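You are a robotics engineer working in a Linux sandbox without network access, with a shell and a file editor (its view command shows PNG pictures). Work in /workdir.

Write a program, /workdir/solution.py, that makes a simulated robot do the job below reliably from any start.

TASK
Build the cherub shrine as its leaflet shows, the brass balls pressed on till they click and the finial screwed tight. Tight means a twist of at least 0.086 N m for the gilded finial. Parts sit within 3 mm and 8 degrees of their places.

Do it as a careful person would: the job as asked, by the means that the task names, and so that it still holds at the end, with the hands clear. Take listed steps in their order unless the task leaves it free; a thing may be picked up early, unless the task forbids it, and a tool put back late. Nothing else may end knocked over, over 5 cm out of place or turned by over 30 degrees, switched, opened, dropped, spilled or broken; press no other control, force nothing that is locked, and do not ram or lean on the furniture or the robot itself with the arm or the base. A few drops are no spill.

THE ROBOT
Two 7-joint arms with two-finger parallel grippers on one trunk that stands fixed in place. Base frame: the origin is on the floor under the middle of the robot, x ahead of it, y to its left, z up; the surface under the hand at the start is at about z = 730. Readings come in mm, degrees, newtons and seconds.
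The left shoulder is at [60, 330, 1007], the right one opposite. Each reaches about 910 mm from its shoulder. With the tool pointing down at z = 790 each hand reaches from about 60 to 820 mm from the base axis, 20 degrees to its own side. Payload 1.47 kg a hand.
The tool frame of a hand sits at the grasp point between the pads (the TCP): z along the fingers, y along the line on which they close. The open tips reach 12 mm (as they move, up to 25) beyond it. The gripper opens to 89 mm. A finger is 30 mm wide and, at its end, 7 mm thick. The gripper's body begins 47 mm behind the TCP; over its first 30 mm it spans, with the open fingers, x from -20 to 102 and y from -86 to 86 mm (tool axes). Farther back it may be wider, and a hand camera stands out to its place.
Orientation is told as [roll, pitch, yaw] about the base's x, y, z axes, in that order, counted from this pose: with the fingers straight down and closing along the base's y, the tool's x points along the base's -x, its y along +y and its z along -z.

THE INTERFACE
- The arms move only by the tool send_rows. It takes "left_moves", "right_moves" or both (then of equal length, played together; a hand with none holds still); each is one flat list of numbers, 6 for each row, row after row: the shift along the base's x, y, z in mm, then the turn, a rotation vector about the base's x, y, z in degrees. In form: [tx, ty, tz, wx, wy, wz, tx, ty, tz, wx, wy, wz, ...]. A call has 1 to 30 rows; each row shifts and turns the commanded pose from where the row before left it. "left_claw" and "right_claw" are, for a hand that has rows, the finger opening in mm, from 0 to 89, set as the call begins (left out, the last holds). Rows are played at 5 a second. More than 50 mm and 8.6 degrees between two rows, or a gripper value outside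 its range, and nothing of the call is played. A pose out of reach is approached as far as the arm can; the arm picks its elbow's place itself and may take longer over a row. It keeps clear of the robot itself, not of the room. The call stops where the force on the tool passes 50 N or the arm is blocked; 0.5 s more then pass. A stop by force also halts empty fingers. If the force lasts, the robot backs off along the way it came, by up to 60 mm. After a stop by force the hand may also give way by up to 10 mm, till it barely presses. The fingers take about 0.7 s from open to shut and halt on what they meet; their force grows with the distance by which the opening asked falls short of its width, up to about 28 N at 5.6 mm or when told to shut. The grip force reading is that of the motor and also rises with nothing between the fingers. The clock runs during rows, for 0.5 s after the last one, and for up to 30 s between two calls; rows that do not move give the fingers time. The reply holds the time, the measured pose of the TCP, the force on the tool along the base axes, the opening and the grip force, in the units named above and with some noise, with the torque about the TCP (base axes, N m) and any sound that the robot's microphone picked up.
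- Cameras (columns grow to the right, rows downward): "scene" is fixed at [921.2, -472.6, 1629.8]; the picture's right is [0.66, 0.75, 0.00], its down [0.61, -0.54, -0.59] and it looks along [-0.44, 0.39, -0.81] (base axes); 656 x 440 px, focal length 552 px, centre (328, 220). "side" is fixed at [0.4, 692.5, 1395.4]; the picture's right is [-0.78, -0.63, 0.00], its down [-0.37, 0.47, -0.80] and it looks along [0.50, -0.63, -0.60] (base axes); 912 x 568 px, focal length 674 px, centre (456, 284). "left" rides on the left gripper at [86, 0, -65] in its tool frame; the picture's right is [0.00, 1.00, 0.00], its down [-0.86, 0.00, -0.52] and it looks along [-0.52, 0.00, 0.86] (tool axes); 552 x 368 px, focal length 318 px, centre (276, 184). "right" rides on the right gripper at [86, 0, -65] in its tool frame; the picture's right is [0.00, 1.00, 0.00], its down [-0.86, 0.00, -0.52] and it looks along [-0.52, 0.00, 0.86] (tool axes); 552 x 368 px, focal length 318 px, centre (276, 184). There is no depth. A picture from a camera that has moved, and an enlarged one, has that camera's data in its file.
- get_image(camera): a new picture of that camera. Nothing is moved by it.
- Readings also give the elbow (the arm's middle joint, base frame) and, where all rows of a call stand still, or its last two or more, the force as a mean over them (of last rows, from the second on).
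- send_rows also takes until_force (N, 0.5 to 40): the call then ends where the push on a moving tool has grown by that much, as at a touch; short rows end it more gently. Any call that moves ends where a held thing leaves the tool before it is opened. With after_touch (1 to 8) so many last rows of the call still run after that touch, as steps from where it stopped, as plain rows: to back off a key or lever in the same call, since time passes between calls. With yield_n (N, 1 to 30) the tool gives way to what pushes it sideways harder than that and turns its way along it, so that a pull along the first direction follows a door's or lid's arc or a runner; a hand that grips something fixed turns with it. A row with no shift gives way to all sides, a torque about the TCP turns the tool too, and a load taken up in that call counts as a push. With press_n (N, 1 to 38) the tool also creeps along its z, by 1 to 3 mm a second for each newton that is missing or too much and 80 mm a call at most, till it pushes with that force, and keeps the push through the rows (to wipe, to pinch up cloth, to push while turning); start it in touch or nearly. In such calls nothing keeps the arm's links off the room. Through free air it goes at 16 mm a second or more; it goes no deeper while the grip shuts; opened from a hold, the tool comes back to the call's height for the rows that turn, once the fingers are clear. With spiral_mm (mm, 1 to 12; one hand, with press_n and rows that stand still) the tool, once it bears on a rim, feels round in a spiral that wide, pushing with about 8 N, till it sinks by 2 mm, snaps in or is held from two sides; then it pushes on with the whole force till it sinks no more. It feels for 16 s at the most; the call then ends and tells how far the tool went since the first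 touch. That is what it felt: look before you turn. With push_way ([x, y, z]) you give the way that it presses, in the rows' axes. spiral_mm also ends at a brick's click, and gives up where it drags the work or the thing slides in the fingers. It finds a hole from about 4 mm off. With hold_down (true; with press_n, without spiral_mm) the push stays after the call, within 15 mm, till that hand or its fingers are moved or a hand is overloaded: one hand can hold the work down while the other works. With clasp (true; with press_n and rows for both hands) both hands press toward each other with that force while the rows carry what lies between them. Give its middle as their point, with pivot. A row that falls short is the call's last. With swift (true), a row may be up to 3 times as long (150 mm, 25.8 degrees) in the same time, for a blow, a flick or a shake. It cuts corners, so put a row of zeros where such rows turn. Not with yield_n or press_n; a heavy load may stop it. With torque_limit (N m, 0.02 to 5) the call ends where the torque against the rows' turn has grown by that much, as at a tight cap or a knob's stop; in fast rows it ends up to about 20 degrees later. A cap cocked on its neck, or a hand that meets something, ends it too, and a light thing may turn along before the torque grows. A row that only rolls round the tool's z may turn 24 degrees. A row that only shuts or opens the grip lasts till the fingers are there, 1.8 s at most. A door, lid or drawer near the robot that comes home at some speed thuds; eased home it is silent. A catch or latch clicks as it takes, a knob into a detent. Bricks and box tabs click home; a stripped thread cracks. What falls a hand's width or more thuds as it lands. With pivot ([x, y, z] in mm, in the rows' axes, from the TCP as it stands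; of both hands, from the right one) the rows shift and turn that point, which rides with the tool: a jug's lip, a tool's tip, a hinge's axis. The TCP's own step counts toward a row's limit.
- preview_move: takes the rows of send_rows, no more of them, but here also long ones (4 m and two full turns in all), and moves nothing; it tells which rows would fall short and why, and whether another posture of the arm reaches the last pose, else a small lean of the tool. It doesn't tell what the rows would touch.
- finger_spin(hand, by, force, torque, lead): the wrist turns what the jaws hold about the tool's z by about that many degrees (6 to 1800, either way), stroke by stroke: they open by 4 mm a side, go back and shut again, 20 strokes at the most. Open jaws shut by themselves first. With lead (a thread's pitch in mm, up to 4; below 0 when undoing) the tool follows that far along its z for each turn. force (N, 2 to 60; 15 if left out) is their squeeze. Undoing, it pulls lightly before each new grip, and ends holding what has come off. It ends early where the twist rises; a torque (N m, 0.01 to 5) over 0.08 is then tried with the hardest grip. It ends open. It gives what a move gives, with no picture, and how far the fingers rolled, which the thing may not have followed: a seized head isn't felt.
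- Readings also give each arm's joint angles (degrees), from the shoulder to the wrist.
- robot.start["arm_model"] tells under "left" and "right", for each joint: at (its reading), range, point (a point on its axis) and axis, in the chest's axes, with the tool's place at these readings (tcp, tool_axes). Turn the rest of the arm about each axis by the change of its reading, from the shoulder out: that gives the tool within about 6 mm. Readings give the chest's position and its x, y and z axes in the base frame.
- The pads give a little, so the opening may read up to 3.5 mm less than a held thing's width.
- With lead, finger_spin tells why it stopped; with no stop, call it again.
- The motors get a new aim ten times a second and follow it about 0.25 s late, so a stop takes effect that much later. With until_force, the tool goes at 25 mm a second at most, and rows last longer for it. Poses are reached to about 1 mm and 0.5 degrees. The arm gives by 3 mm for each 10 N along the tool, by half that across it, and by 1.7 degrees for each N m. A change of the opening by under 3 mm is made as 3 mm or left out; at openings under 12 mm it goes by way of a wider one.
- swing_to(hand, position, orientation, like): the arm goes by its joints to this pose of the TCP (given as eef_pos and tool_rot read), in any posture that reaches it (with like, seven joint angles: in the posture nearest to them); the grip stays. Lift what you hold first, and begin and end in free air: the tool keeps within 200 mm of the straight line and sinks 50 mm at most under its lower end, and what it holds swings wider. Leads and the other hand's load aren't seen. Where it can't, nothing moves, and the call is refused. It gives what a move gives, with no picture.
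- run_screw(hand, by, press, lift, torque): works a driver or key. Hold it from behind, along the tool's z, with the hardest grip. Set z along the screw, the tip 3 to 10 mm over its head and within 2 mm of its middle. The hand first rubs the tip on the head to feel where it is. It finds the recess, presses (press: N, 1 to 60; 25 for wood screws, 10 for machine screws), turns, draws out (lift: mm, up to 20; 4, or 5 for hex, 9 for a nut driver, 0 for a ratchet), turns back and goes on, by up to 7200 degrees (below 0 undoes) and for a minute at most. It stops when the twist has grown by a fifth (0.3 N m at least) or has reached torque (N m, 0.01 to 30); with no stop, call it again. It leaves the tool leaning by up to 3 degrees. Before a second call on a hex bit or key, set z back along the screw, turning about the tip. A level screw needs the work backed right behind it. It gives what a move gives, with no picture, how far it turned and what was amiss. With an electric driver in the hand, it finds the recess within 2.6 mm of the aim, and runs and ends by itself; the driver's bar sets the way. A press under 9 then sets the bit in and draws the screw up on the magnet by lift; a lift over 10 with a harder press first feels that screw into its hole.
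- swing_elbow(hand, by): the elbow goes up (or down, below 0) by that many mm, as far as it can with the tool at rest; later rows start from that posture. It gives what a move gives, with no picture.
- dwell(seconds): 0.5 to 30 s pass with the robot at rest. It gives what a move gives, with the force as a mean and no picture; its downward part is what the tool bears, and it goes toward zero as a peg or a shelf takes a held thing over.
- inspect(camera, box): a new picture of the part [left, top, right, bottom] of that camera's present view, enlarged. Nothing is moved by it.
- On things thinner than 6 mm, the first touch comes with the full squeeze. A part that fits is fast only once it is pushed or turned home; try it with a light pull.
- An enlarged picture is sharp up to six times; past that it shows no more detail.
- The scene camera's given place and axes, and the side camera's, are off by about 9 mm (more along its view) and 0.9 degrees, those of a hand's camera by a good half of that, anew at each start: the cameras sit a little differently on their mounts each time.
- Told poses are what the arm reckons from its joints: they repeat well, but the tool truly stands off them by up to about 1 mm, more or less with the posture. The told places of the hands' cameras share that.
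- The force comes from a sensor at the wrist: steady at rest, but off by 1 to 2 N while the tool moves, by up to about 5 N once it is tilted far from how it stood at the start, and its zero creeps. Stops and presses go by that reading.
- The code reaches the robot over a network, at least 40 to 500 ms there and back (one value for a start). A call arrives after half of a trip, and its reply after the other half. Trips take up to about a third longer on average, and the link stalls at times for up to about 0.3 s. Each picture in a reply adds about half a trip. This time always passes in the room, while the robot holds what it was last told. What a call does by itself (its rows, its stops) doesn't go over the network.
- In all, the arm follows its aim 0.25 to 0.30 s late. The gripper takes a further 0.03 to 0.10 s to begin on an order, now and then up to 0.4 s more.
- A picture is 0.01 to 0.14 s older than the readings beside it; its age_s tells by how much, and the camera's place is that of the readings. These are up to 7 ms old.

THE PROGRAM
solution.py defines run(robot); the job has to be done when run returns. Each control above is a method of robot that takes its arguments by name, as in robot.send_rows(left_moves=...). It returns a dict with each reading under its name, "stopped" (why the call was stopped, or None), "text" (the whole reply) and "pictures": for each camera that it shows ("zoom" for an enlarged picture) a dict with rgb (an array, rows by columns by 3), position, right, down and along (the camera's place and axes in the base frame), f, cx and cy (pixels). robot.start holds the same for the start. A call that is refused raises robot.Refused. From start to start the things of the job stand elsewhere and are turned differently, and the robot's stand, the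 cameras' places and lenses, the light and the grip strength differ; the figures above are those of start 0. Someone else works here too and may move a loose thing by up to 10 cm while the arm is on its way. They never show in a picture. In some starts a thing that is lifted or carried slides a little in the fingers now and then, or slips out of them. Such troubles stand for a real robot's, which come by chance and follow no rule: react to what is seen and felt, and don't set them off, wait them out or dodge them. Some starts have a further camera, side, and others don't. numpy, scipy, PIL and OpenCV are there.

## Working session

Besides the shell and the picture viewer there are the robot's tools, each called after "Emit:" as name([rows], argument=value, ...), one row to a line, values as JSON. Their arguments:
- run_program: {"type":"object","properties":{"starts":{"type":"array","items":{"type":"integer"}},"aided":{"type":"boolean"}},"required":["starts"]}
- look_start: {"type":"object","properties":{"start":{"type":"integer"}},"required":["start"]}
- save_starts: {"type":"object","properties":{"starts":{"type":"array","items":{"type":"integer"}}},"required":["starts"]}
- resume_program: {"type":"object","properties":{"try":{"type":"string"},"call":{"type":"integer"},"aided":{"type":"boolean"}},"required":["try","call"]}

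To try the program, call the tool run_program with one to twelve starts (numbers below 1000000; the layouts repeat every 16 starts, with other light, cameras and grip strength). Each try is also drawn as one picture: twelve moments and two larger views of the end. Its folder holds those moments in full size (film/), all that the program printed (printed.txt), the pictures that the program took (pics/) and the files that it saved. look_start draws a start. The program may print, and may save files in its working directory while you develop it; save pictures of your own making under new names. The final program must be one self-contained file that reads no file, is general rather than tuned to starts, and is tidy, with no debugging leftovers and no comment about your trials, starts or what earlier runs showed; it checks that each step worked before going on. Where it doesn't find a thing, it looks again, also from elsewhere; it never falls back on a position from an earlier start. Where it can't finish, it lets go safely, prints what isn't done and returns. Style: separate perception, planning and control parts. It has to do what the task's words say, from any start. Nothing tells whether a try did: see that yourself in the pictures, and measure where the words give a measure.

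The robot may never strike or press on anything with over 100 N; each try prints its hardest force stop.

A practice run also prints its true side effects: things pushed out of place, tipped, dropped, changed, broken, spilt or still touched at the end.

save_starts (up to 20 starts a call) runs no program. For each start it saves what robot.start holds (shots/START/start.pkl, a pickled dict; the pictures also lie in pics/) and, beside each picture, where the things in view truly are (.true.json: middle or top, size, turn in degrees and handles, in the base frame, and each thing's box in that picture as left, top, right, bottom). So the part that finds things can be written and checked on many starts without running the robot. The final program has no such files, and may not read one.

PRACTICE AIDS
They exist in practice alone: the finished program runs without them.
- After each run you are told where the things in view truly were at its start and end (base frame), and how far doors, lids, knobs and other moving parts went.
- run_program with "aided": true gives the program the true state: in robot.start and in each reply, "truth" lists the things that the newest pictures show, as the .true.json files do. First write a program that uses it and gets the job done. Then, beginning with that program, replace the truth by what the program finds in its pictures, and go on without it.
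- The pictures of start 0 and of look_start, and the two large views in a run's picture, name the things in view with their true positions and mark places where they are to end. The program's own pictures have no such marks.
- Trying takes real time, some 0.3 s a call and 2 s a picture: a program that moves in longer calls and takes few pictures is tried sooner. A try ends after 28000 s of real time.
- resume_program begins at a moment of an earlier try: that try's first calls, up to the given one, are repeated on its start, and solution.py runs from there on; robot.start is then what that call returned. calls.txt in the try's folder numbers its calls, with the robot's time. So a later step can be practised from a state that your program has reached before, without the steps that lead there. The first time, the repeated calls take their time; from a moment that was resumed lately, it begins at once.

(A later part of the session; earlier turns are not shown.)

```bash
cd /workdir; cat src/37_tumble.py src/40_scene.py
```

```text
# ---------------------------------------------------------------------------
# Perception: finding a part that has fallen and may lean on anything
# ---------------------------------------------------------------------------

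DIRECTIONS = 8


@lru_cache(maxsize=None)
def samples_of(shape, count=70):
    """Points on a shape's surface and on its sharp edges, both told from its middle; then the
    surface's normals, the edges' directions and the normals of each edge's two faces."""
    points = np.random.default_rng(0).uniform(shape.low - 1, shape.high + 1, (20000, 3))
    points = points[abs(shape.distance(points) - 0.6) < 0.4]
    chosen = [points[0]]
    while len(chosen) < count:
        chosen.append(points[length(points[:, None] - chosen).min(1).argmax()])
    slopes = [shape.distance(chosen + step) - shape.distance(chosen - step) for step in 0.2 * np.eye(3)]
    edges = shape.edges[shape.sharp]
    run = np.r_[0, np.cumsum(length(edges[:, 1] - edges[:, 0]))]
    share, index = np.modf(np.interp((np.arange(count) + 0.5) * run[-1] / count, run, range(len(run))))
    starts, ends, first, second = edges[index.astype(int)].transpose(1, 0, 2)
    return np.array([chosen - shape.middle, starts + share[:, None] * (ends - starts) - shape.middle,
                     unit(np.transpose(slopes)), unit(ends - starts), first, second], np.float32)


class Space:
    """The distance to the known bodies, on a grid over the table round a point."""

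    CELL = 4.0

    def __init__(self, bodies, centre, radius):
        self.centre, self.low = centre, np.r_[centre[:2] - radius, TABLE_HEIGHT - 4 * self.CELL]
        size = (np.array([2 * radius, 2 * radius, 200]) / self.CELL).astype(int)
        self.grid = self.low + self.CELL * np.moveaxis(np.indices(size), 0, -1)
        self.room = np.reshape([distance_to(bodies, slab.reshape(-1, 3)) for slab in self.grid], size)

    def distance(self, points):
        cells = np.moveaxis((points - self.low) / self.CELL + 0.5, -1, 0).astype(int)
        return self.room.take(np.ravel_multi_index(cells, self.room.shape, mode="clip"))


class Clues:
    """What a view shows of a kind's colour and of edges, less what the scene's bodies account for."""

    def __init__(self, kind, view, scene, space):
        self.view, self.size, self.pixel = view, view.rgb.shape[:2], view.pixel_size(space.centre)
        self.depths = self._depths(space)
        self.colour, self.edges = self._sharp = self._colour(kind, scene), self._edges(scene)

    def _cells(self, pixels):
        columns, rows = np.moveaxis(pixels + 0.5, -1, 0).astype(int)
        return np.ravel_multi_index((rows, columns), self.size, mode="clip")

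    def _depths(self, space):
        """How far each pixel sees."""
        skin = space.grid[abs(space.room + space.CELL / 2) <= space.CELL / 2]
        depths = np.full(self.size, 1e4, np.float32)
        np.minimum.at(depths.ravel(), self._cells(self.view.project(skin)), length(skin - self.view.eye))
        depths = ndimage.minimum_filter(depths, int(1.3 * space.CELL / self.pixel) + 1)
        depths[Carving.cover(self.view, []) > 0] = depths[[0, -1]] = depths[:, [0, -1]] = 0
        return depths

    def _colour(self, kind, scene):
        """From 1 where a pixel speaks for the part to -1 where it shows the bare bench."""
        pixels = np.indices(self.size)[::-1].reshape(2, -1).T

        def over(body):
            return body.distance(self.view.on_level(pixels, body.bounds[1][2] - 1), 0).reshape(self.size) == 0

        def behind(bodies):
            return Carving.cover(self.view, bodies) > 0

        def has(colour):
            return colours_of(self.view) >> COLOURS.index(colour) & 1 > 0

        others = scene.hiders([scene.board])
        alike = [body for body in others if body is not scene.stands
                 and (body.kind.colour in (kind.colour, "print", "gilded") or kind.colour == "gilded")]
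        cases = [np.where(over(scene.board), has("board"), has("table")), behind(alike) | ~over(scene.table),
                 has(kind.colour), behind(others)]
        return np.select(cases, [-1, 0, 1, -0.3], 0.6 * (kind in FLAT)).astype(np.float32)

    def _edges(self, scene):
        """For each direction, how clearly each pixel has an unknown edge."""
        unknown = np.ones(self.size, bool)
        for body in scene.bodies([scene.wall]):
            trace = Trace(body, self.view, scene.hiders([body]), int(6 * body.shape.radius))
            unknown.ravel()[self._cells(self.view.project(transform(body.pose, trace.points)))] = False
        unknown = ndimage.distance_transform_edt(unknown) > 1 + 1.5 / self.pixel
        across, down, faint = slopes_of(self.view, 1.0)
        powers = np.float32([length(across * np.sin(angle) - down * np.cos(angle)) ** 2
                             for angle in np.arange(DIRECTIONS) * np.pi / DIRECTIONS])
        return unknown * np.maximum(powers - 4 * np.roll(powers, DIRECTIONS // 2, 0), 0) / (powers + faint ** 2)

    def blur(self, spread):
        """Lets the clues count from so far off."""
        def blurred(image, times):
            return cv2.GaussianBlur(image, (0, 0), times * spread / self.pixel)

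        self.colour = blurred(self._sharp[0], 0.5)
        self.edges = np.array([blurred(edges, 1) - blurred(edges, 3) for edges in self._sharp[1]])
        self.edges *= np.hypot(spread / self.pixel, 1.5)

    def colour_at(self, points):
        return self.colour.take(self._cells(self.view.project(points)))

    def rate(self, points, marks, normals, ways, first, second):
        """How well each of many poses of a part is borne out, given its samples at each."""
        def dot(one, other):
            return np.einsum("...i,...i", one, other)

        def seen(places):
            sights, pixels = self.view.eye - places, self.view.project(places)
            cells, depths = self._cells(pixels), np.sqrt(dot(sights, sights))
            return pixels, cells, sights * ((depths < self.depths.take(cells) + 5) / depths)[..., None]

        _, cells, sights = seen(points)
        colour = 3 * np.maximum(dot(normals, sights), 0) * self.colour.take(cells)
        pixels, cells, sights = seen(marks)
        angles = np.angle((self.view.project(marks + ways) - pixels) @ (1, 1j))
        cells += np.rint(angles * DIRECTIONS / np.pi).astype(int) % DIRECTIONS * self.depths.size
        edges = (np.maximum(dot(first, sights), dot(second, sights)) > 0) * self.edges.take(cells)
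        return (colour + edges).mean(1)


def tumbled(kind, views, scene, centre, radius, count=4000):
    """Poses in which a part that touches the scene would account for the views, with scores, the best first.

    Many random poses are each improved by small random steps, and ever fewer of them are kept.
    """
    shape, random = kind.shape, np.random.default_rng(0)
    space = Space(scene.bodies(), centre, radius + shape.radius)
    clues = [Clues(kind, view, scene, space) for view in views]

    def rated(turns, places):
        samples = samples_of(shape)[:, None] @ turns.transpose(0, 2, 1)
        samples[:2] += places[:, None]
        gaps = space.distance(samples[:2]).min((0, 2))
        misfit = np.maximum(np.maximum(gaps, -2 * gaps) - 4, 0)
        return np.mean([clue.rate(*samples) for clue in clues], 0) - 0.03 * misfit

    places = space.grid[(space.room > 1) & (space.room < 4 + 0.7 * shape.radius)]
    places = places[length((places - centre)[:, :2]) < radius]
    odds = np.exp(4 * np.mean([clue.colour_at(places) for clue in clues], 0, float))
    turns, places = Rotation.random(count, random).as_matrix(), random.choice(places, count, p=odds / odds.sum())
    for stage, spread in enumerate(np.geomspace(1 + shape.radius / 12, 1.2, 4)):
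        for clue in clues:
            clue.blur(spread)
        scores = rated(turns, places)
        for _ in range(10 * 2 ** stage):
            spins, steps = spread * random.normal(size=(2, len(places), 3)) * random.exponential(size=(2, len(places), 1))
            tried = Rotation.from_rotvec(2.5 * spins / shape.radius).as_matrix() @ turns
            rivals = rated(tried, places + steps)
            better = rivals > scores
            turns[better], places[better], scores[better] = tried[better], (places + steps)[better], rivals[better]
        best = np.argsort(-scores)[:len(scores) // 4]
        turns, places, scores = turns[best], places[best], scores[best]
    poses = np.tile(np.eye(4), (len(places), 1, 1))
    poses[:, :3, :3], poses[:, :3, 3] = turns, places - turns @ shape.middle
    return [(score, Thing(shape, pose, kind)) for score, pose in zip(scores, poses)]


def find_fallen(kind, views, scene, centre, radius, least):
    """A part in whatever pose within a radius of a point; None if no pose scores the `least`."""
    def best_of(things):
        reach = 1.5 + kind.shape.radius / 50
        slack = np.repeat([reach, np.degrees(3 * reach / kind.shape.radius)], 3)
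        best = max((fit(thing, views, slack, reach, scene.hiders()) for thing in things), key=lambda fit: fit.evidence)
        return Thing(kind.shape, best.pose, kind, best.support)

    proposed, guesses = tumbled(kind, views, scene, centre, radius) if views else [], []
    for score, thing in proposed:
        if score > max(0.5 * proposed[0][0], least) and not any(map(thing.is_like, guesses)):
            guesses.append(thing)
    if not guesses:
        return None
    thing = best_of(guesses[:6])
    heart = kind.shape.middle + samples_of(kind.shape)[0].mean(0)
    flips = [0 * UP, *180 * np.eye(3), *[share * TOOTH * UP for share in (0.25, 0.5, 0.75) if kind is COG]]
    for _ in range(2):
        guesses = [thing.at(thing.pose @ turned(np.eye(4), flip, heart)) for flip in flips]
        thing = best_of(rightly_facing(guesses, views, scene.hiders()))
    return scene.at_rest(thing)
# ---------------------------------------------------------------------------
# Perception: what stands where
# ---------------------------------------------------------------------------

LEVELS = (TABLE_HEIGHT, TABLE_HEIGHT + BOARD_THICKNESS)


def camera_mount(shots):
    """Where a hand's camera truly sits on it, from pictures of its fingers at known gaps."""
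    poses, weights = [], []
    for view, gap in shots:
        body = jaws(gap)
        for reach in (5, 2, 0.4):
            result = fit(body, [view.from_tool(CAMERA)], [3, 3, 3, 0.6, 0.6, 0.6], reach, count=700)
            body.pose = result.pose
        poses.append(np.r_[result.pose[:3, 3], turn_between(np.eye(4), result.pose)])
        weights.append(result.support ** 4)
    mean = np.average(poses, 0, weights)
    return inverse(shift(*mean[:3]) @ turn(*mean[3:])) @ CAMERA


def find_bench(down, ahead):
    """The scene with its board and its leaflet, from views down and ahead; None if they don't show both."""
    carving = Carving(down, [], (100, -800), (1300, 800), 8)
    boards = proposals(carving, BOARD, LEVELS[:1], lambda points: points[:, 0] < 900, range(-20, 21, 4))
    for board in find(boards, down, [], 8, most=1):
        def behind(points):
            return (abs(transform(inverse(board.pose), points)[:, :2] - (300, 0)) < (110, 300)).all(1)

        leaflets = proposals(carving, LEAFLET, LEVELS[:1], behind, range(-120, -59, 4), least=0.15)
        for leaflet in find(leaflets, down + ahead, [], 6, most=1):
            return Scene(board, leaflet)
    return None


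def edge_on(held):
    """Whether a part is flat and held by its faces, so that the hand's own camera sees just its edge."""
    return held.kind in FLAT and abs(held.pose[1, 1]) > 0.9


def fit_held(held, view, gap, across, along=0.06):
    """A part's pose between the fingers, from the hand's own view in the tool's frame.

    It may have slid by about so much `across` the fingers and `along` them. If it is seen
    edge-on, only its lean can be told, and a ball's outline tells nothing of its turn.
    """
    reach = max(across, along)
    lean = 2.5 if held.kind is CASE or held.kind is DECK and gap < 40 else 0.3
    roll = 3 if held.kind is MEDALLION else lean  # Its oval rim can roll on the pads.
    slack = [across, 0.3, along, roll, 0.3 if held.kind is BALL else reach, lean]
    if edge_on(held):
        slack = [0, 0.3, 0, lean, 0, 0]
    return fit(held, [view], slack, reach, pivot=pad_middle(gap), count=400)


def fit_slid(held, view, gap, anyhow):
    """The pose of a part that may have slid in the fingers.

    One camera hardly tells a slide across them from one along them. The second is the likelier
    for all but small shifts, unless the part is suspected to have slid `anyhow`.
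    """
    best, wide = (fit_held(held, view, gap, across) for across in (1, 5))
    if wide.support > best.support + 0.02:
        best = wide
    along, pad = fit_held(held, view, gap, 0.06, 6), pad_middle(gap)
    shifted = length(transform(best.pose @ inverse(held.pose), pad) - pad) > 1.3
    if along.support > best.support + (-0.05 if shifted else 0.15):
        best = along
    free = fit_held(held.at(best.pose), view, gap, 4, 4)
    return free if free.support > best.support + (0.04 if anyhow else 0.25) else best


def fit_face(held, view, gap):
    """A flat part's pose between the fingers, from a view of its face that shows them too."""
    def fit_jaws(pose, reach):
        return fit(replace(jaws(gap), pose=pose), [view], [1.5, 1.5, 1.5, 0.3, 0.3, 0.3], reach, [held], count=700)

    rough = fit_jaws(np.eye(4), 3).pose  # A finger's shadow may have been taken for its tip.
    hand = best_borne(fit_jaws(shift(z=slide) @ rough, 0.8) for slide in (-3, 0, 3))
    view = view.from_tool(inverse(hand.pose) @ view.pose, fingers(gap))
    return best_borne(
        fit(held.at(shift(z=slide) @ held.pose), [view], [6, 0, 6, 0, 8, 0], reach, pivot=pad_middle(gap))
        for slide, reach in ((0, 2), (0, 6), (0, 12), (8, 5), (16, 5)))


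class Scene:
    """The bench, the loose parts, and the shrine: its plinth and the parts seated so far.

    `doubts` are places where something was seen but not recognised.
    """

    def __init__(self, board, leaflet):
        self.board, self.leaflet = board, leaflet
        self.table, self.stands, self.wall = (Body(shape, board.pose) for shape in (TABLE, STANDS, WALL))
        self.loose, self.shrine, self.doubts = [], [], []

    def bodies(self, without=()):
        bodies = (self.table, self.board, self.stands, self.wall, self.leaflet, *self.shrine, *self.loose)
        return [body for body in bodies if body not in without]

    def hiders(self, without=()):
        return self.bodies((self.table, self.wall, *without))

    def room(self, tool, balls, further=()):
        """How near balls that ride on the tool come to the scene's bodies and any further ones."""
        return clearance(carried_balls(tool[None], balls), [*self.bodies(), *further], 25)[0]

    def seat(self, step, like=None):
        """The step's part as it is to sit on the shrine; a round one is turned `like` a given part."""
        host = step.host if step.host < len(self.shrine) else 0
        pose = self.shrine[host].pose @ inverse(STEPS[host].seat) @ step.seat
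        if like and step.kind.round:
            pose = pose @ turn(z=yaw_of(like.pose) - yaw_of(pose))
        return Thing(step.kind.shape, pose, step.kind)

    def target(self, step):
        """The step's part as it is to be let go."""
        seat = self.seat(step)
        return seat.at(shift(z=step.drop) @ seat.pose)

    def sunk(self, thing):
        """How far a part has to be lifted before it is free to move sideways."""
        seats = [self.seat(step) for step in STEPS[len(self.shrine):] if step.kind is thing.kind]
        at_seat = any(length((seat.middle - thing.middle)[:2]) < 10 for seat in seats)
        return thing.kind.engagement if at_seat else STAND_DEPTH

    def at_the_brink(self):
        """The round parts that lie on the board where they might roll off it."""
        return [thing for thing in self.loose if thing.kind.round and not thing.upright
                and thing.middle[2] > LEVELS[1] + 5
                and (abs(transform(inverse(self.board.pose), thing.middle)) > BOARD.shape.high - 15)[:2].any()]

    def surplus(self, held=()):
        """For each kind, how many more of it are known than the steps to come need."""
        counts = Counter(thing.kind for thing in (*self.loose, *held))
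        counts.subtract(step.kind for step in STEPS[len(self.shrine):])
        return counts

    def move_host(self, host, pose):
        """Gives a part of the shrine a new pose and takes along what it carries."""
        motion = pose @ inverse(self.shrine[host].pose)
        self.shrine = [part.at(motion @ part.pose) if host in (0, number, STEPS[number].host) else part
                       for number, part in enumerate(self.shrine)]

    def follow_host(self, host, views, reaches):
        """Fits a part of the shrine anew and tells whether it is there."""
        thing = self.shrine[host]
        best = best_borne(fit(thing, views, [reach, reach, 0, 0, 0, reach / 2], reach, self.hiders([thing]), count=500)
                          for reach in reaches)
        if best.support > 0.3:
            self.move_host(host, best.pose)
        return best.support > 0.3

    def glance_at(self, seat, view):
        """A part as it sits, if one view leaves no doubt that it is in its seat."""
        result = fit(seat, [view], [1, 1, 0, 0, 0, 1], 1.5, self.hiders())
        part = seat.at(result.pose)
        return part if result.support > 0.45 and length(part.middle - seat.middle) < 2 else None

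    def examine(self, seat, views):
        """A part as views from several sides show it, in its seat or stuck above it."""
        hiders, engagement = self.hiders(), seat.kind.engagement
        home, *stuck = (fit(seat.at(shift(z=share * engagement) @ seat.pose), views, [reach] * 6, reach, hiders)
                        for share, reach in ((0, 1.5), (0, 4), (0.5, 4), (1, 4)))
        stuck = [result for result in stuck if seat.at(result.pose).middle[2] > seat.middle[2] - 1]
        best = max([home, *stuck], key=lambda result: result.support + 0.08 * (result is home))
        return replace(seat, pose=best.pose, support=best.support)

    def find_shrine(self, views):
        """Finds the shrine again after it has been moved and tells whether that worked."""
        plinth = self.shrine[0]
        whole = Kind("shrine", "gilded", joined([part.at(inverse(plinth.pose) @ part.pose) for part in self.shrine]))
        carving = Carving(views, [self.leaflet, *self.loose], plinth.middle[:2] - 260, plinth.middle[:2] + 260, 4)
        proposed = proposals(carving, whole, LEVELS[1:], lambda points: length(points - plinth.middle) < 150,
                             yaw_of(plinth.pose) + np.arange(-48, 49, 6), least=0.2)
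        proposed.append((0.4, Thing(whole.shape, plinth.pose, whole)))
        found = find(proposed, views, self.hiders(self.shrine), 5, most=1)
        if found:
            self.move_host(0, found[0].pose)
        return bool(found)

    def at_rest(self, thing):
        """A freely fitted part, levelled if it nearly lies level, and brought into touch with the scene."""
        for rest in {STANDING, UPENDED, *thing.kind.rests}:
            top = turn(*rest)[2, :3]
            if thing.kind.round:
                top[:2] = length(top[:2]) * unit(thing.pose[2, :2])
            righting = turn_onto(thing.pose[:3, :3] @ top, UP)
            if length(righting) < min(np.degrees(2 / thing.shape.radius), 5):
                thing = thing.at(turned(thing.pose, righting, thing.middle))
        marks = thing.marks

        def misfit(lift):
            gaps = np.array([body.distance(marks + lift * UP, 10).min() for body in self.bodies()])
            return max(gaps.min(), 0) - gaps[gaps < 0].sum() + 0.5 * abs(lift)

        return thing.at(shift(z=min(np.arange(-3, 3.1, 0.25), key=misfit)) @ thing.pose)

    def identify(self, thing, views, least):
        """A roughly known part as close views from several sides show it; None if they give it too little support."""
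        seen = find_fallen(thing.kind, views, self, thing.middle, 20, least=0.2)
        if thing.kind in (BALL, CANDLE):
            seen, _ = recognise((seen or thing).look_alikes(), views, self.hiders(), 3)
        return seen if seen and seen.support > least else None

    def is_gone(self, thing, views):
        hiders = self.hiders([thing])
        _, result = recognise([thing], best_views(thing, views, hiders, 3), hiders, 2)
        return result.extent > 4 * thing.shape.radius and result.support < 0.22

    def take_stock(self, views, centre, radius):
        """Within a radius of a point: forgets the loose parts that are gone and finds those not yet known."""
        def within(points):
            return length((points - centre)[..., :2]) < radius

        def allowed(points):
            return (within(points) & (distance_to(floors, points - 2 * UP) < 4) & (self.wall.distance(points) > 40)
                    & (distance_to(self.hiders([self.stands]), points + 4 * UP) > -2.5))

        self.loose = [thing for thing in self.loose if not (within(thing.middle) and self.is_gone(thing, views))]
        self.doubts = [doubt for doubt in self.doubts if not within(doubt.middle)]
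        for kind, pose in IN_STANDS:
            guess = Thing(kind.shape, self.board.pose @ pose, kind)
            if within(guess.middle) and self.surplus()[kind] < 0 and not any(map(guess.is_like, self.loose)):
                self.loose += find([(0.38, guess)], views, self.hiders(), 4)
        floors = [self.table, self.board, *[part for part in (*self.shrine, *self.loose) if part.kind in FLOORS]]
        levels = LEVELS + tuple(part.pose[2, 3] + height for part in floors[2:] for height in FLOORS[part.kind])
        low, high = self.table.bounds
        low, high = np.maximum(low - 80, centre - radius - 120)[:2], np.minimum(high + 80, centre + radius + 120)[:2]
        for kinds, cell, turns in ((LARGE, 4, 10), (SMALL, 2, 20)):
            surplus = self.surplus()
            kinds = [kind for kind in kinds if surplus[kind] < 0 or kind.colour == "brass" and kind in surplus]
            carving = Carving(views, [self.leaflet, *self.shrine, *self.loose], low, high, cell)
            proposed = [pair for kind in kinds
                        for pair in proposals(carving, kind, levels, allowed, range(0, 360, turns))]
            self.loose += find(proposed, views, self.hiders(), 1.25 * cell, rejected=self.doubts)
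        self.doubts = [doubt for doubt in self.doubts if self.table.distance(doubt.middle[None] - 200 * UP)[0] < -40]
        plinths = [thing for thing in self.loose if thing.kind is PLINTH]
        if plinths:
            self.shrine = [best_borne(plinths)]
            self.loose = [thing for thing in self.loose if thing not in plinths]
```

```bash
cd /workdir; cat src/55_grasp.py src/58_route.py
```

```text
# ---------------------------------------------------------------------------
# Planning: grasps, and the moves that bring a part to its seat
# ---------------------------------------------------------------------------

TILTS = np.arange(-180, 180, 7.5)
STANDOFF = 70.0
LIFT = 30.0
REGRASP_COST = 25.0
BLIND_COST = 12.0
HANDOVER_COST = 200.0
HANDOVER_STANDOFF = 110.0
MEETINGS = shift(430, 0, 1080) @ [turn(*vector) for vector in Rotation.random(1500, 0).as_rotvec(degrees=True)]


@dataclass(eq=False)
class Grasp:
    """The tool's pose in a part's frame, and the width that it holds.

    In a `shallow` one the fingertips touch what the part lies on; in a `rough` one the part may turn.
    """

    tool: np.ndarray
    width: float
    cost: float
    shallow: bool = False
    rough: bool = False

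    @property
    def opening(self):
        return min(self.width + 11, WIDEST)


def fitting(tools, width, kind):
    """Those of the tool's poses, in a part's frame, at which the open hand doesn't touch the part."""
    return tools[clearance(carried_balls(tools, hand_balls(width + 5)), [Body(kind.shape, np.eye(4))], 1) > 0.7]


@lru_cache(maxsize=None)
def grasps_of(kind):
    grasps = []
    for grip in kind.grips:
        pads = [(0, depth) for depth in grip.depths] + [(side * aside, grip.depths[-1]) for aside in grip.asides for side in SIDES]
        for flip, (aside, depth) in itertools.product([0] if kind.round else [0, 180], pads):
            tools = (shift(*grip.centre) @ turn(*grip.turned) @ turn(z=flip) @ DOWN @ [turn(y=tilt) for tilt in TILTS]
                     @ shift(aside, 0, depth - tip_reach(grip.width)))
            cost = grip.cost + 0.4 * (grip.depths[0] - depth + abs(aside))
            grasps += [Grasp(tool, grip.width, cost, not depth) for tool in fitting(tools, grip.width, kind)]
    return grasps


def rough_grasps(part):
    """Grasps from above on a part's outline, whichever way that runs as the part lies."""
    grasps, marks, into_part = [], part.marks, inverse(equivalents(part)[0])
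    for yaw in range(0, 360, 15):
        frame = shift(*part.middle[:2], marks[:, 2].min()) @ turn(z=yaw)
        points = transform(inverse(frame), marks)
        edges = points[:, 1].min(), points[:, 1].max()
        sides, width = [points[abs(points[:, 1] - edge) < 1] for edge in edges], round(edges[1] - edges[0])
        start, end = max(side[:, 0].min() for side in sides), min(side[:, 0].max() for side in sides)
        height = max(min(side[:, 2].mean() for side in sides) - 6, points[:, 2].max() - 30, 1.5)
        if width > WIDEST - 5 or start - end > 32:
            continue
        for aside in (0, -9, 9):
            tools = [frame @ shift((start + end) / 2, np.mean(edges), height + (16 - aside * np.sign(tilt)) * abs(tilt) / 57)
                     @ DOWN @ turn(y=tilt) @ shift(aside, 0, -tip_reach(width)) for tilt in (0, -15, 15, -30, 30)]
            cost = 0.6 * abs(aside) + 1.5 * max(start - end, 0)
            grasps += [Grasp(tool, width, cost, points[:, 2].max() < 9, rough=True)
                       for tool in fitting(into_part @ tools, width, part.kind)]
    return grasps


def ranked(grasps, costs):
    """The possible grasps with their whole costs, the cheapest first."""
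    pairs = [(cost + grasp.cost, grasp) for cost, grasp in zip(costs, grasps) if np.isfinite(cost)]
    return sorted(pairs, key=lambda pair: pair[0])


def equivalents(thing):
    """The poses that a part can be said to have, given its symmetry and the panel's play in a slot."""
    if thing.kind is PANEL:
        return thing.pose @ [turned(np.eye(4), (lean, 0, 0), 100 * UP) for lean in (0, -2, 2)]
    if not thing.kind.round:
        return thing.pose[None]
    poses = []
    for pose in [thing.pose, thing.pose @ turned(np.eye(4), (180, 0, 0), thing.shape.middle)][:1 + thing.kind.reversible]:
        row, step = (0, 15) if abs(pose[2, 2]) > 0.9 else (2, 180)
        first = np.degrees(np.arctan2(pose[row, 1], pose[row, 0]))
        poses += [pose @ turn(z=first + spin) for spin in range(0, 360, step)]
    return np.array(poses)


def leanings(thing):
    """The poses in which a part can be let go so that it comes to rest as it does.

    A round part may lean on its rim, since it rights itself; the flat cog does so from far over.
    """
    if not thing.kind.round:
        return equivalents(thing)
    corners, most = thing.shape.corners, 24
    if abs(thing.pose[2, 2]) > 0.9:
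        rim = corners[corners[:, 2] < 0.1, 0].max()
        most = min(most, 0.6 * np.degrees(np.arctan2(rim, thing.shape.middle[2])))
    under = np.r_[thing.middle[:2], thing.corners[:, 2].min()]
    poses = []
    for lean, drop in [(0, 0), (-most, 0), (most, 0)] + [(-62, 10), (62, 10)] * (thing.kind is COG):
        for pose in equivalents(thing):
            pose = turned(pose, lean * pose[:3, 1], under)
            poses.append(shift(z=under[2] + drop - transform(pose, corners)[:, 2].min()) @ pose)
    return np.array(poses)


def robot_bodies(arm, arms):
    """What of the robot is in an arm's way while the other arm rests."""
    return [TRUNK] + [each.column for each in arms] + [each.parked for each in arms if each is not arm]


def strain(spare):
    """The cost of coming near the end of an arm's range."""
    return np.where(spare > 3, 60 / np.clip(spare, 3, 30) - 2, np.inf)


def access(arm, kind, grasps, poses, bodies, sunk):
    """For each grasp of a part: the least cost of the arm's holding it at one of the poses, and the tool's pose.

    The hand comes or goes along its fingers when empty. With the part it goes straight up or
    down, at least as far as the part is `sunk` into its seat.
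    """
    askew = abs(abs(poses[:, 2, 2]) - abs(poses[0, 2, 2])) > 1e-4
    middle = transform(poses[0], kind.shape.middle)
    tools = poses @ np.array([grasp.tool for grasp in grasps])[:, None]
    openings = np.repeat([grasp.opening for grasp in grasps], tools.shape[1])
    flat = tools.reshape(-1, 4, 4)
    lean = angle_between(flat[:, :3, 2], -UP)
    spares, rooms, stance = np.full(len(flat), 90.0), np.where(lean < 65, 8.0, 0), np.zeros((len(flat), 7))
    for back, up in ((0, 0), (STANDOFF, 0), (0, sunk + LIFT), (0, sunk + 3), (10, 0), (30, 0)):
        live = np.flatnonzero((rooms > 0.8) & (spares > 3))
        poses = shift(z=up) @ flat[live] @ shift(z=-back)
        if max(back, up - sunk) > 10:
            poses = arm.within_reach(poses)
        postures, spare = arm.postures(poses)
        if not back + up:
            stance[live] = postures
        spares[live] = np.minimum(spares[live], spare * (abs(postures - stance[live]).max(1) < 45))
        for opening in set(openings[live]):
            same = (openings[live] == opening) & (spares[live] > 3)
            balls = np.concatenate([carried_balls(poses[same], hand_balls(opening)), arm.balls(postures[same])], 1)
            room = clearance(balls, bodies, 8) if back + up else 8.0 * (clearance(balls, bodies, 1) > 0.8)
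            rooms[live[same]] = np.minimum(rooms[live[same]], room)
    costs = np.where(rooms > 0.8, 0.1 * lean + strain(spares) + 24 / np.maximum(rooms, 0.8) - 3, np.inf)
    live = np.flatnonzero(np.isfinite(costs))
    eyes = (flat[live] @ shift(z=-STANDOFF) @ CAMERA)[:, :3, 3]
    sights = middle + 0.6 * kind.shape.radius * unit(eyes - middle)
    costs[live] += BLIND_COST * np.any([body.hides(sights, eyes) for body in bodies], axis=0)
    costs = costs.reshape(tools.shape[:2]) + 3 * askew
    return costs.min(1), tools[range(len(tools)), costs.argmin(1)]


@dataclass
class Move:
    """One arm takes a part and leaves it as `goal`: set down, or `taken` over by the other hand."""

    cost: float
    arm: Arm
    thing: Thing
    goal: Thing
    grasp: Grasp
    pick: np.ndarray
    place: np.ndarray
    taken: Grasp = None


NO_MOVE = Move(np.inf, *[None] * 6)


def cheapest(moves):
    return min(moves, key=lambda move: move.cost, default=NO_MOVE)


def room_between(first, second):
    """The least room between two sets of balls."""
    return (length(first[:, None, :3] - second[:, :3]) - first[:, 3:] - second[:, 3]).min()


@lru_cache(maxsize=200)
def swept(grasp):
    """Balls that cover the open hand on the last of its way to a grasp."""
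    return np.concatenate(carried_balls(grasp.tool @ [shift(z=-back) for back in (0, 12, 30)], hand_balls(grasp.opening)))


def meeting(scene, kind, grasps):
    """The cost and the pose of the best way to hold a part in the air with a grasp for each arm."""
    if room_between(*map(swept, grasps.values())) < 4:
        return np.inf, None
    poses, costs, balls = MEETINGS @ shift(*-kind.shape.middle), 0, {}
    for arm, grasp in grasps.items():
        tools = poses @ grasp.tool
        (near, spare), (far, far_spare) = (arm.postures(tools @ shift(z=-back)) for back in (0, HANDOVER_STANDOFF))
        costs += strain((np.minimum(spare, far_spare) - 5) * (abs(far - near).max(1) < 45))
        costs += 0.001 * angle_between(tools[:, :3, 2], -UP) ** 2
        balls[arm] = arm.balls(near), carried_balls(tools, hand_balls(grasp.opening))
    for best in costs.argsort()[:np.isfinite(costs).sum()]:
        whole = {arm: np.r_[links[best], hand[best]] for arm, (links, hand) in balls.items()}
        if all(room_between(balls[arm][0][best], whole[other]) > 30
               and clearance(whole[arm][None], scene.bodies() + [TRUNK, arm.column, other.column], 26)[0] > 25
               for arm, other in itertools.permutations(grasps)):
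            return costs[best], poses[best]
    return np.inf, None


def free_places(scene, thing, count):
    """Places on the board, apart from each other, with room to set a part down and take it again."""
    margin = 0.7 * thing.shape.radius + 25
    axes = [np.arange(-half + margin, half - margin, 12) for half in BOARD.shape.high[:2]]
    places = transform(scene.board.pose, np.stack(np.meshgrid(*axes, 0), -1).reshape(-1, 3))
    others = scene.hiders([scene.board, thing])
    room = np.min([body.distance(places + 8 * UP, 1) for body in others], axis=0) - 0.8 * thing.shape.radius
    others += [scene.seat(step) for step in STEPS[len(scene.shrine):]]
    headroom = np.min([body.distance(places + 120 * UP, 1) for body in others], axis=0)
    merits = np.minimum(room, 50) + 0.4 * np.minimum(headroom, 150) - 0.08 * length(places[:, :2] - (470, 0))
    merits[room < 12] = -np.inf
    chosen = []
    while len(chosen) < count and np.isfinite(merits.max()):
        chosen.append(places[merits.argmax()])
        merits[length(places - chosen[-1]) < 110] = -np.inf
    return chosen


class Planner:
    """Finds the moves that bring a part of a kind to a seat, in the scene as it stands."""

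    def __init__(self, scene, arms, kind, seat=None):
        self.scene, self.arms, self.kind, self.seat = scene, arms, kind, seat
        self.grasps, self._known = grasps_of(kind), {}

    def holding(self, holder, part, grasp):
        """Takes note that an arm holds a part already."""
        self.grasps = [*self.grasps, grasp]
        for arm in self.arms:
            costs = np.full(len(self.grasps), np.inf)
            costs[-1] = 0 if arm is holder and not grasp.rough else np.inf
            self._known[arm, part, equivalents] = costs, [None] * len(costs)

    def _bodies(self, arm, part):
        return self.scene.bodies([part]) + robot_bodies(arm, self.arms)

    def _access(self, arm, part, thing, variants):
        if (arm, thing, variants) not in self._known:
            bodies, sunk = self._bodies(arm, part), self.scene.sunk(thing)
            costs, tools = access(arm, self.kind, self.grasps, variants(thing), bodies, sunk)
            if thing is self.seat:
                lean = angle_between(tools[:, :3, 2], -UP)
                costs += 0.012 * lean ** 2 + [MAKESHIFT * (grasp.cost >= MAKESHIFT) for grasp in self.grasps]
                off_axis = length((tools[:, :3, 3] - thing.middle)[:, :2])
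                most = {FINIAL: 2, BALL: 16, CASE: 16}.get(self.kind, np.inf)
                costs[np.maximum(lean, off_axis) > most] = np.inf
            self._known[arm, thing, variants] = costs, tools
        return self._known[arm, thing, variants]

    def move(self, part, start, goal):
        """The cheapest single move of a part from one pose to another."""
        moves = []
        for arm in self.arms:
            taking, picks = self._access(arm, part, start, equivalents)
            leaving, places = self._access(arm, part, goal, equivalents if goal is self.seat else leanings)
            costs = taking + leaving + [grasp.cost for grasp in self.grasps]
            best = costs.argmin()
            moves.append(Move(costs[best], arm, start, goal, self.grasps[best], picks[best], places[best]))
        return cheapest(moves)

    def _takeover(self, giver, part, grasp):
        """How the other arm can take a held part over for its seat: the cost, the part's pose and the new grasp."""
        if (giver, grasp) not in self._known:
            taker = next(arm for arm in self.arms if arm is not giver)
            options = [(np.inf, None, None)]
            for seating, taken in ranked(self.grasps, self._access(taker, part, self.seat, equivalents)[0])[:24]:
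                if seating < min(option[0] for option in options) - 8:
                    cost, pose = meeting(self.scene, self.kind, {giver: grasp, taker: taken})
                    options.append((seating + cost, pose, taken))
            self._known[giver, grasp] = min(options, key=lambda option: option[0])
        return self._known[giver, grasp]

    def handover(self, part, start):
        """The cheapest move of a part from a pose into the hand that is to seat it."""
        best = NO_MOVE
        for arm in self.arms:
            costs, picks = self._access(arm, part, start, equivalents)
            for taking, grasp in ranked(self.grasps, costs):
                if HANDOVER_COST + taking < best.cost - 20:
                    cost, pose, taken = self._takeover(arm, part, grasp)
                    if HANDOVER_COST + taking + cost < best.cost:
                        best = Move(HANDOVER_COST + taking + cost, arm, start, part.at(pose), grasp,
                                    picks[self.grasps.index(grasp)], pose @ grasp.tool, taken)
        return best

    def stopovers(self, part, rest):
        """The part as it could be set down on the way."""
        yaws = [0] if part.kind.round and rest == STANDING else range(0, 360, 45)
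        return [part.at(shift(*place) @ turn(z=yaw) @ resting(part.kind, rest))
                for place in free_places(self.scene, part, 3) for yaw in yaws]

    def move_aside(self, part, rests):
        """The cheapest move that leaves a part on a free place."""
        goals = [goal for rest in rests for goal in self.stopovers(part, rest)]
        return cheapest(self.move(part, part, goal) for goal in goals)

    def rough_pick(self, part):
        """The cheapest move that just lifts a part, held anyhow."""
        grasps, moves = rough_grasps(part), []
        for arm in self.arms if grasps else ():
            costs, picks = access(arm, self.kind, grasps, equivalents(part)[:1], self._bodies(arm, part), STAND_DEPTH)
            moves += [Move(cost + grasp.cost, arm, part, part, grasp, pick, pick)
                      for cost, grasp, pick in zip(costs, grasps, picks)]
        return cheapest(moves)

    def laying(self, arm, tool, held):
        """The tool's pose for leaving the held part on another free place, anyhow; None if there is none."""
        places = [place for place in free_places(self.scene, held, 4) if length(place[:2] - tool[:2, 3]) > 50]
        spots = np.array([shift(*place) @ turn(z=yaw) for place in places for yaw in range(0, 360, 30)])
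        for attitude, height in itertools.product((tool, DOWN), (0, 8, 25)) if places else ():
            part = held.at(attitude @ held.pose)
            poses = spots @ shift(*-part.middle[:2], height - part.corners[:, 2].min()) @ part.pose
            costs, tools = access(arm, self.kind, self.grasps[-1:], poses, self._bodies(arm, part), STAND_DEPTH)
            if np.isfinite(costs[0]):
                return tools[0]
        return None

    def first_move(self, parts):
        """The first move on the cheapest way of any of the parts to the seat, with the whole way's cost."""
        remaining = {self.seat: 0.0}

        def onward(part, start):
            moves = [self.move(part, start, goal) for goal, cost in remaining.items() if np.isfinite(cost)]
            best = cheapest(replace(move, cost=move.cost + remaining[move.goal]) for move in moves)
            if best.cost < HANDOVER_COST or part.kind.round:
                return best
            return cheapest([best, self.handover(part, start)])

        lying = LYING if self.kind.round or parts[0].pose[2, 1] > 0 else ON_ITS_BACK
        rests = [rest for rest in (STANDING, lying) if rest in self.kind.rests]
        for hops, rest in enumerate((*rests, None), 1):
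            best = cheapest(onward(part, part) for part in parts)
            if best.cost < hops * (REGRASP_COST + 8) or rest is None:
                return best
            remaining.update({stopover: REGRASP_COST + onward(best.thing, stopover).cost
                              for stopover in self.stopovers(best.thing, rest)})


def one_of_pair(scene, arms, pair):
    """Of two like parts for the next two steps, the one to use first so that the other can follow."""
    def cost_of(order):
        future, cost = copy.copy(scene), 0
        for part in order:
            seat = future.seat(STEPS[len(future.shrine)])
            cost += min(Planner(future, arms, seat.kind, seat).first_move([part]).cost, 2000 if part is order[0] else 1000)
            future.shrine, future.loose = [*future.shrine, seat], [each for each in future.loose if each is not part]
        return cost

    return min(pair, pair[::-1], key=cost_of)[0]


def tool_for(held, goal, near):
    """The tool's pose, close to `near`, that brings a part held in its frame to a goal."""
    if not held.kind.round:
        return goal.pose @ inverse(held.pose)
    tool = turned(near, turn_onto((near @ held.pose)[:3, 2], goal.pose[:3, 2]))
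    return shift(*goal.middle - transform(tool, held.middle)) @ tool
# ---------------------------------------------------------------------------
# Planning: ways through free air, and places to look from
# ---------------------------------------------------------------------------

MARGIN = 25.0


def load_balls(gap, held=None):
    """Balls that cover the hand and the part in it, in the tool's frame."""
    if held is None:
        return hand_balls(round(gap))
    axes = [np.linspace(low, high, int((high - low) / 30) + 2) for low, high in zip(held.shape.low, held.shape.high)]
    points = transform(held.pose, np.stack(np.meshgrid(*axes), -1).reshape(-1, 3))
    return np.r_[hand_balls(round(gap)), np.c_[points, np.ones(len(points))]]


def room_at(arm, postures, load, bodies):
    balls = np.concatenate([carried_balls(arm.tools(postures), load), arm.balls(postures)], 1)
    return clearance(balls, bodies, MARGIN)


def swing_is_clear(arm, start, end, load, bodies, margin):
    """Whether the joints can go straight from one posture to another; near its ends the way may be tight."""
    postures = np.linspace(start, end, int(abs(end - start) @ (5, 5, 3, 4, 2, 2, 1) / 6) + 3)
    places, room = arm.tools(postures)[:, :3, 3], room_at(arm, postures, load, bodies)
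    needed = np.min([room[index] + 0.2 * length(places - places[index]) for index in (0, -1)], axis=0).clip(max=margin)
    bulge = length(places - np.linspace(places[0], places[-1], len(places))).max()
    sag = places[[0, -1], 2].min() - places[:, 2].min()
    return bulge < 170 and sag < 35 and (room > needed - 0.15 * abs(needed) - 1).all()


def route(arm, start, goal, load, bodies, margin=MARGIN):
    """The poses through which an arm can swing from a posture to a goal, or None."""
    here = arm.tools(start[None])[0]
    halfway = arm.tools((start + arm.postures(goal[None])[0]) / 2)[0]
    poses = [here, goal]
    for pose, up, inward in itertools.product((here, goal, halfway), (0, 40, 90, 160, 250), (-90, 0, 70, 160)):
        poses.append(shift(*up * UP + inward * unit((arm.shoulder - pose[:3, 3]) * (1, 1, 0))) @ pose)
    poses += [shift(*transform(turn(z=bearing), (80, 0, 30))) @ pose
              for pose in (here, goal) for bearing in range(0, 360, 45)]
    poses += [pose @ shift(z=-back) for pose in (here, goal) for back in (60, 130)]
    poses = np.array(poses + [arm.rest])
    postures, spare = arm.postures(poses)
    postures[0] = start
    usable = (spare > 3) & (room_at(arm, postures, load, bodies) >= margin) | (np.arange(len(poses)) < 2)
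    poses, postures = poses[usable], postures[usable]
    places = poses[:, :3, 3]
    times = 1.3 + abs(postures[:, None] - postures).max(-1) / 55 + length(places[:, None] - places) / 200
    checked = set()
    while True:
        totals, next_of = csgraph.dijkstra(times, indices=1, return_predecessors=True)
        if np.isinf(totals[0]):
            return route(arm, start, goal, load, bodies, 0.45 * margin) if margin > 10 else None
        stops = [0]
        while stops[-1] != 1:
            stops.append(next_of[stops[-1]])
        for leg in zip(stops, stops[1:]):
            if leg not in checked and not swing_is_clear(arm, *postures[list(leg)], load, bodies, margin):
                times[leg] = times[leg[::-1]] = np.inf
                break
            checked.add(leg)
        else:
            return poses[stops[1:]]


def viewpoint(arm, start, point, distance, bodies, earlier, apart):
    """The cost and the tool's pose of the best look down at a point, by an angle `apart` from earlier eyes."""
    slants = [(0, 0)] + list(itertools.product((15, 30, 45), range(0, 360, 45)))
    turns = [turn(z=bearing) @ turn(y=slant) @ turn(z=roll - bearing)
             for slant, bearing in slants for roll in range(0, 360, 30)]
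    cameras = shift(*point) @ turns @ DOWN @ shift(z=-distance)
    tools, eyes = cameras @ inverse(CAMERA), cameras[:, :3, 3]
    postures, spare = arm.postures(tools)
    costs = strain(spare) + 0.2 * angle_between(eyes - point, UP) + abs(postures - start).max(1) / 55
    for eye in earlier:
        costs += 0.6 * np.maximum(apart - angle_between(eyes - point, eye - point), 0)
    sights = np.linspace(point + 40 * unit(eyes - point), eyes, 12, axis=1)
    solid = [body for body in bodies if body.shape is not HEADROOM]
    costs += 15 - clearance(np.dstack([sights, np.zeros(sights.shape[:2])]), solid, 15)
    costs[room_at(arm, postures, np.r_[hand_balls(WIDEST), hand_balls(15)], bodies) < MARGIN] = np.inf
    return costs.min(), tools[costs.argmin()]


def vantages(arm, above, load, bodies):
    """Poses beside the one above a seat, in free air, the nearest first."""
    ahead = turn(z=yaw_of(above))
    offsets = sorted(itertools.product(range(-135, 136, 45), range(-135, 136, 45), (0, 40, 100)), key=length)
    tools = np.array([shift(*transform(ahead, offset)) @ above for offset in offsets])
    postures, spare = arm.postures(tools)
    usable = (spare > 3) & (abs(postures - postures[0]).max(1) < 60) & (room_at(arm, postures, load, bodies) > 15)
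    usable[0] = True
    return tools[usable]


def showing(arm, start, held):
    """The poses in which one hand holds a part up, leaning as it does, and the other one sees it from the side."""
    x, _, z = arm.tools(start[None])[0, 2, :3]
    lean = np.degrees(np.arctan2(x, -z)).clip(-65, 65)
    tools = shift(420, 150 * arm.outward, 1130) @ [turn(z=0), turn(z=180)] @ DOWN @ turn(y=lean)
    postures, spare = arm.postures(tools)
    tool = tools[(strain(spare) + abs(postures - start).max(1) / 55).argmin()]
    sight = shift(*transform(tool, held.middle)) @ turn(z=90 * arm.outward) @ DOWN @ turn(y=-55)
    return tool, sight @ shift(z=-330) @ turn(z=90) @ inverse(CAMERA)
```

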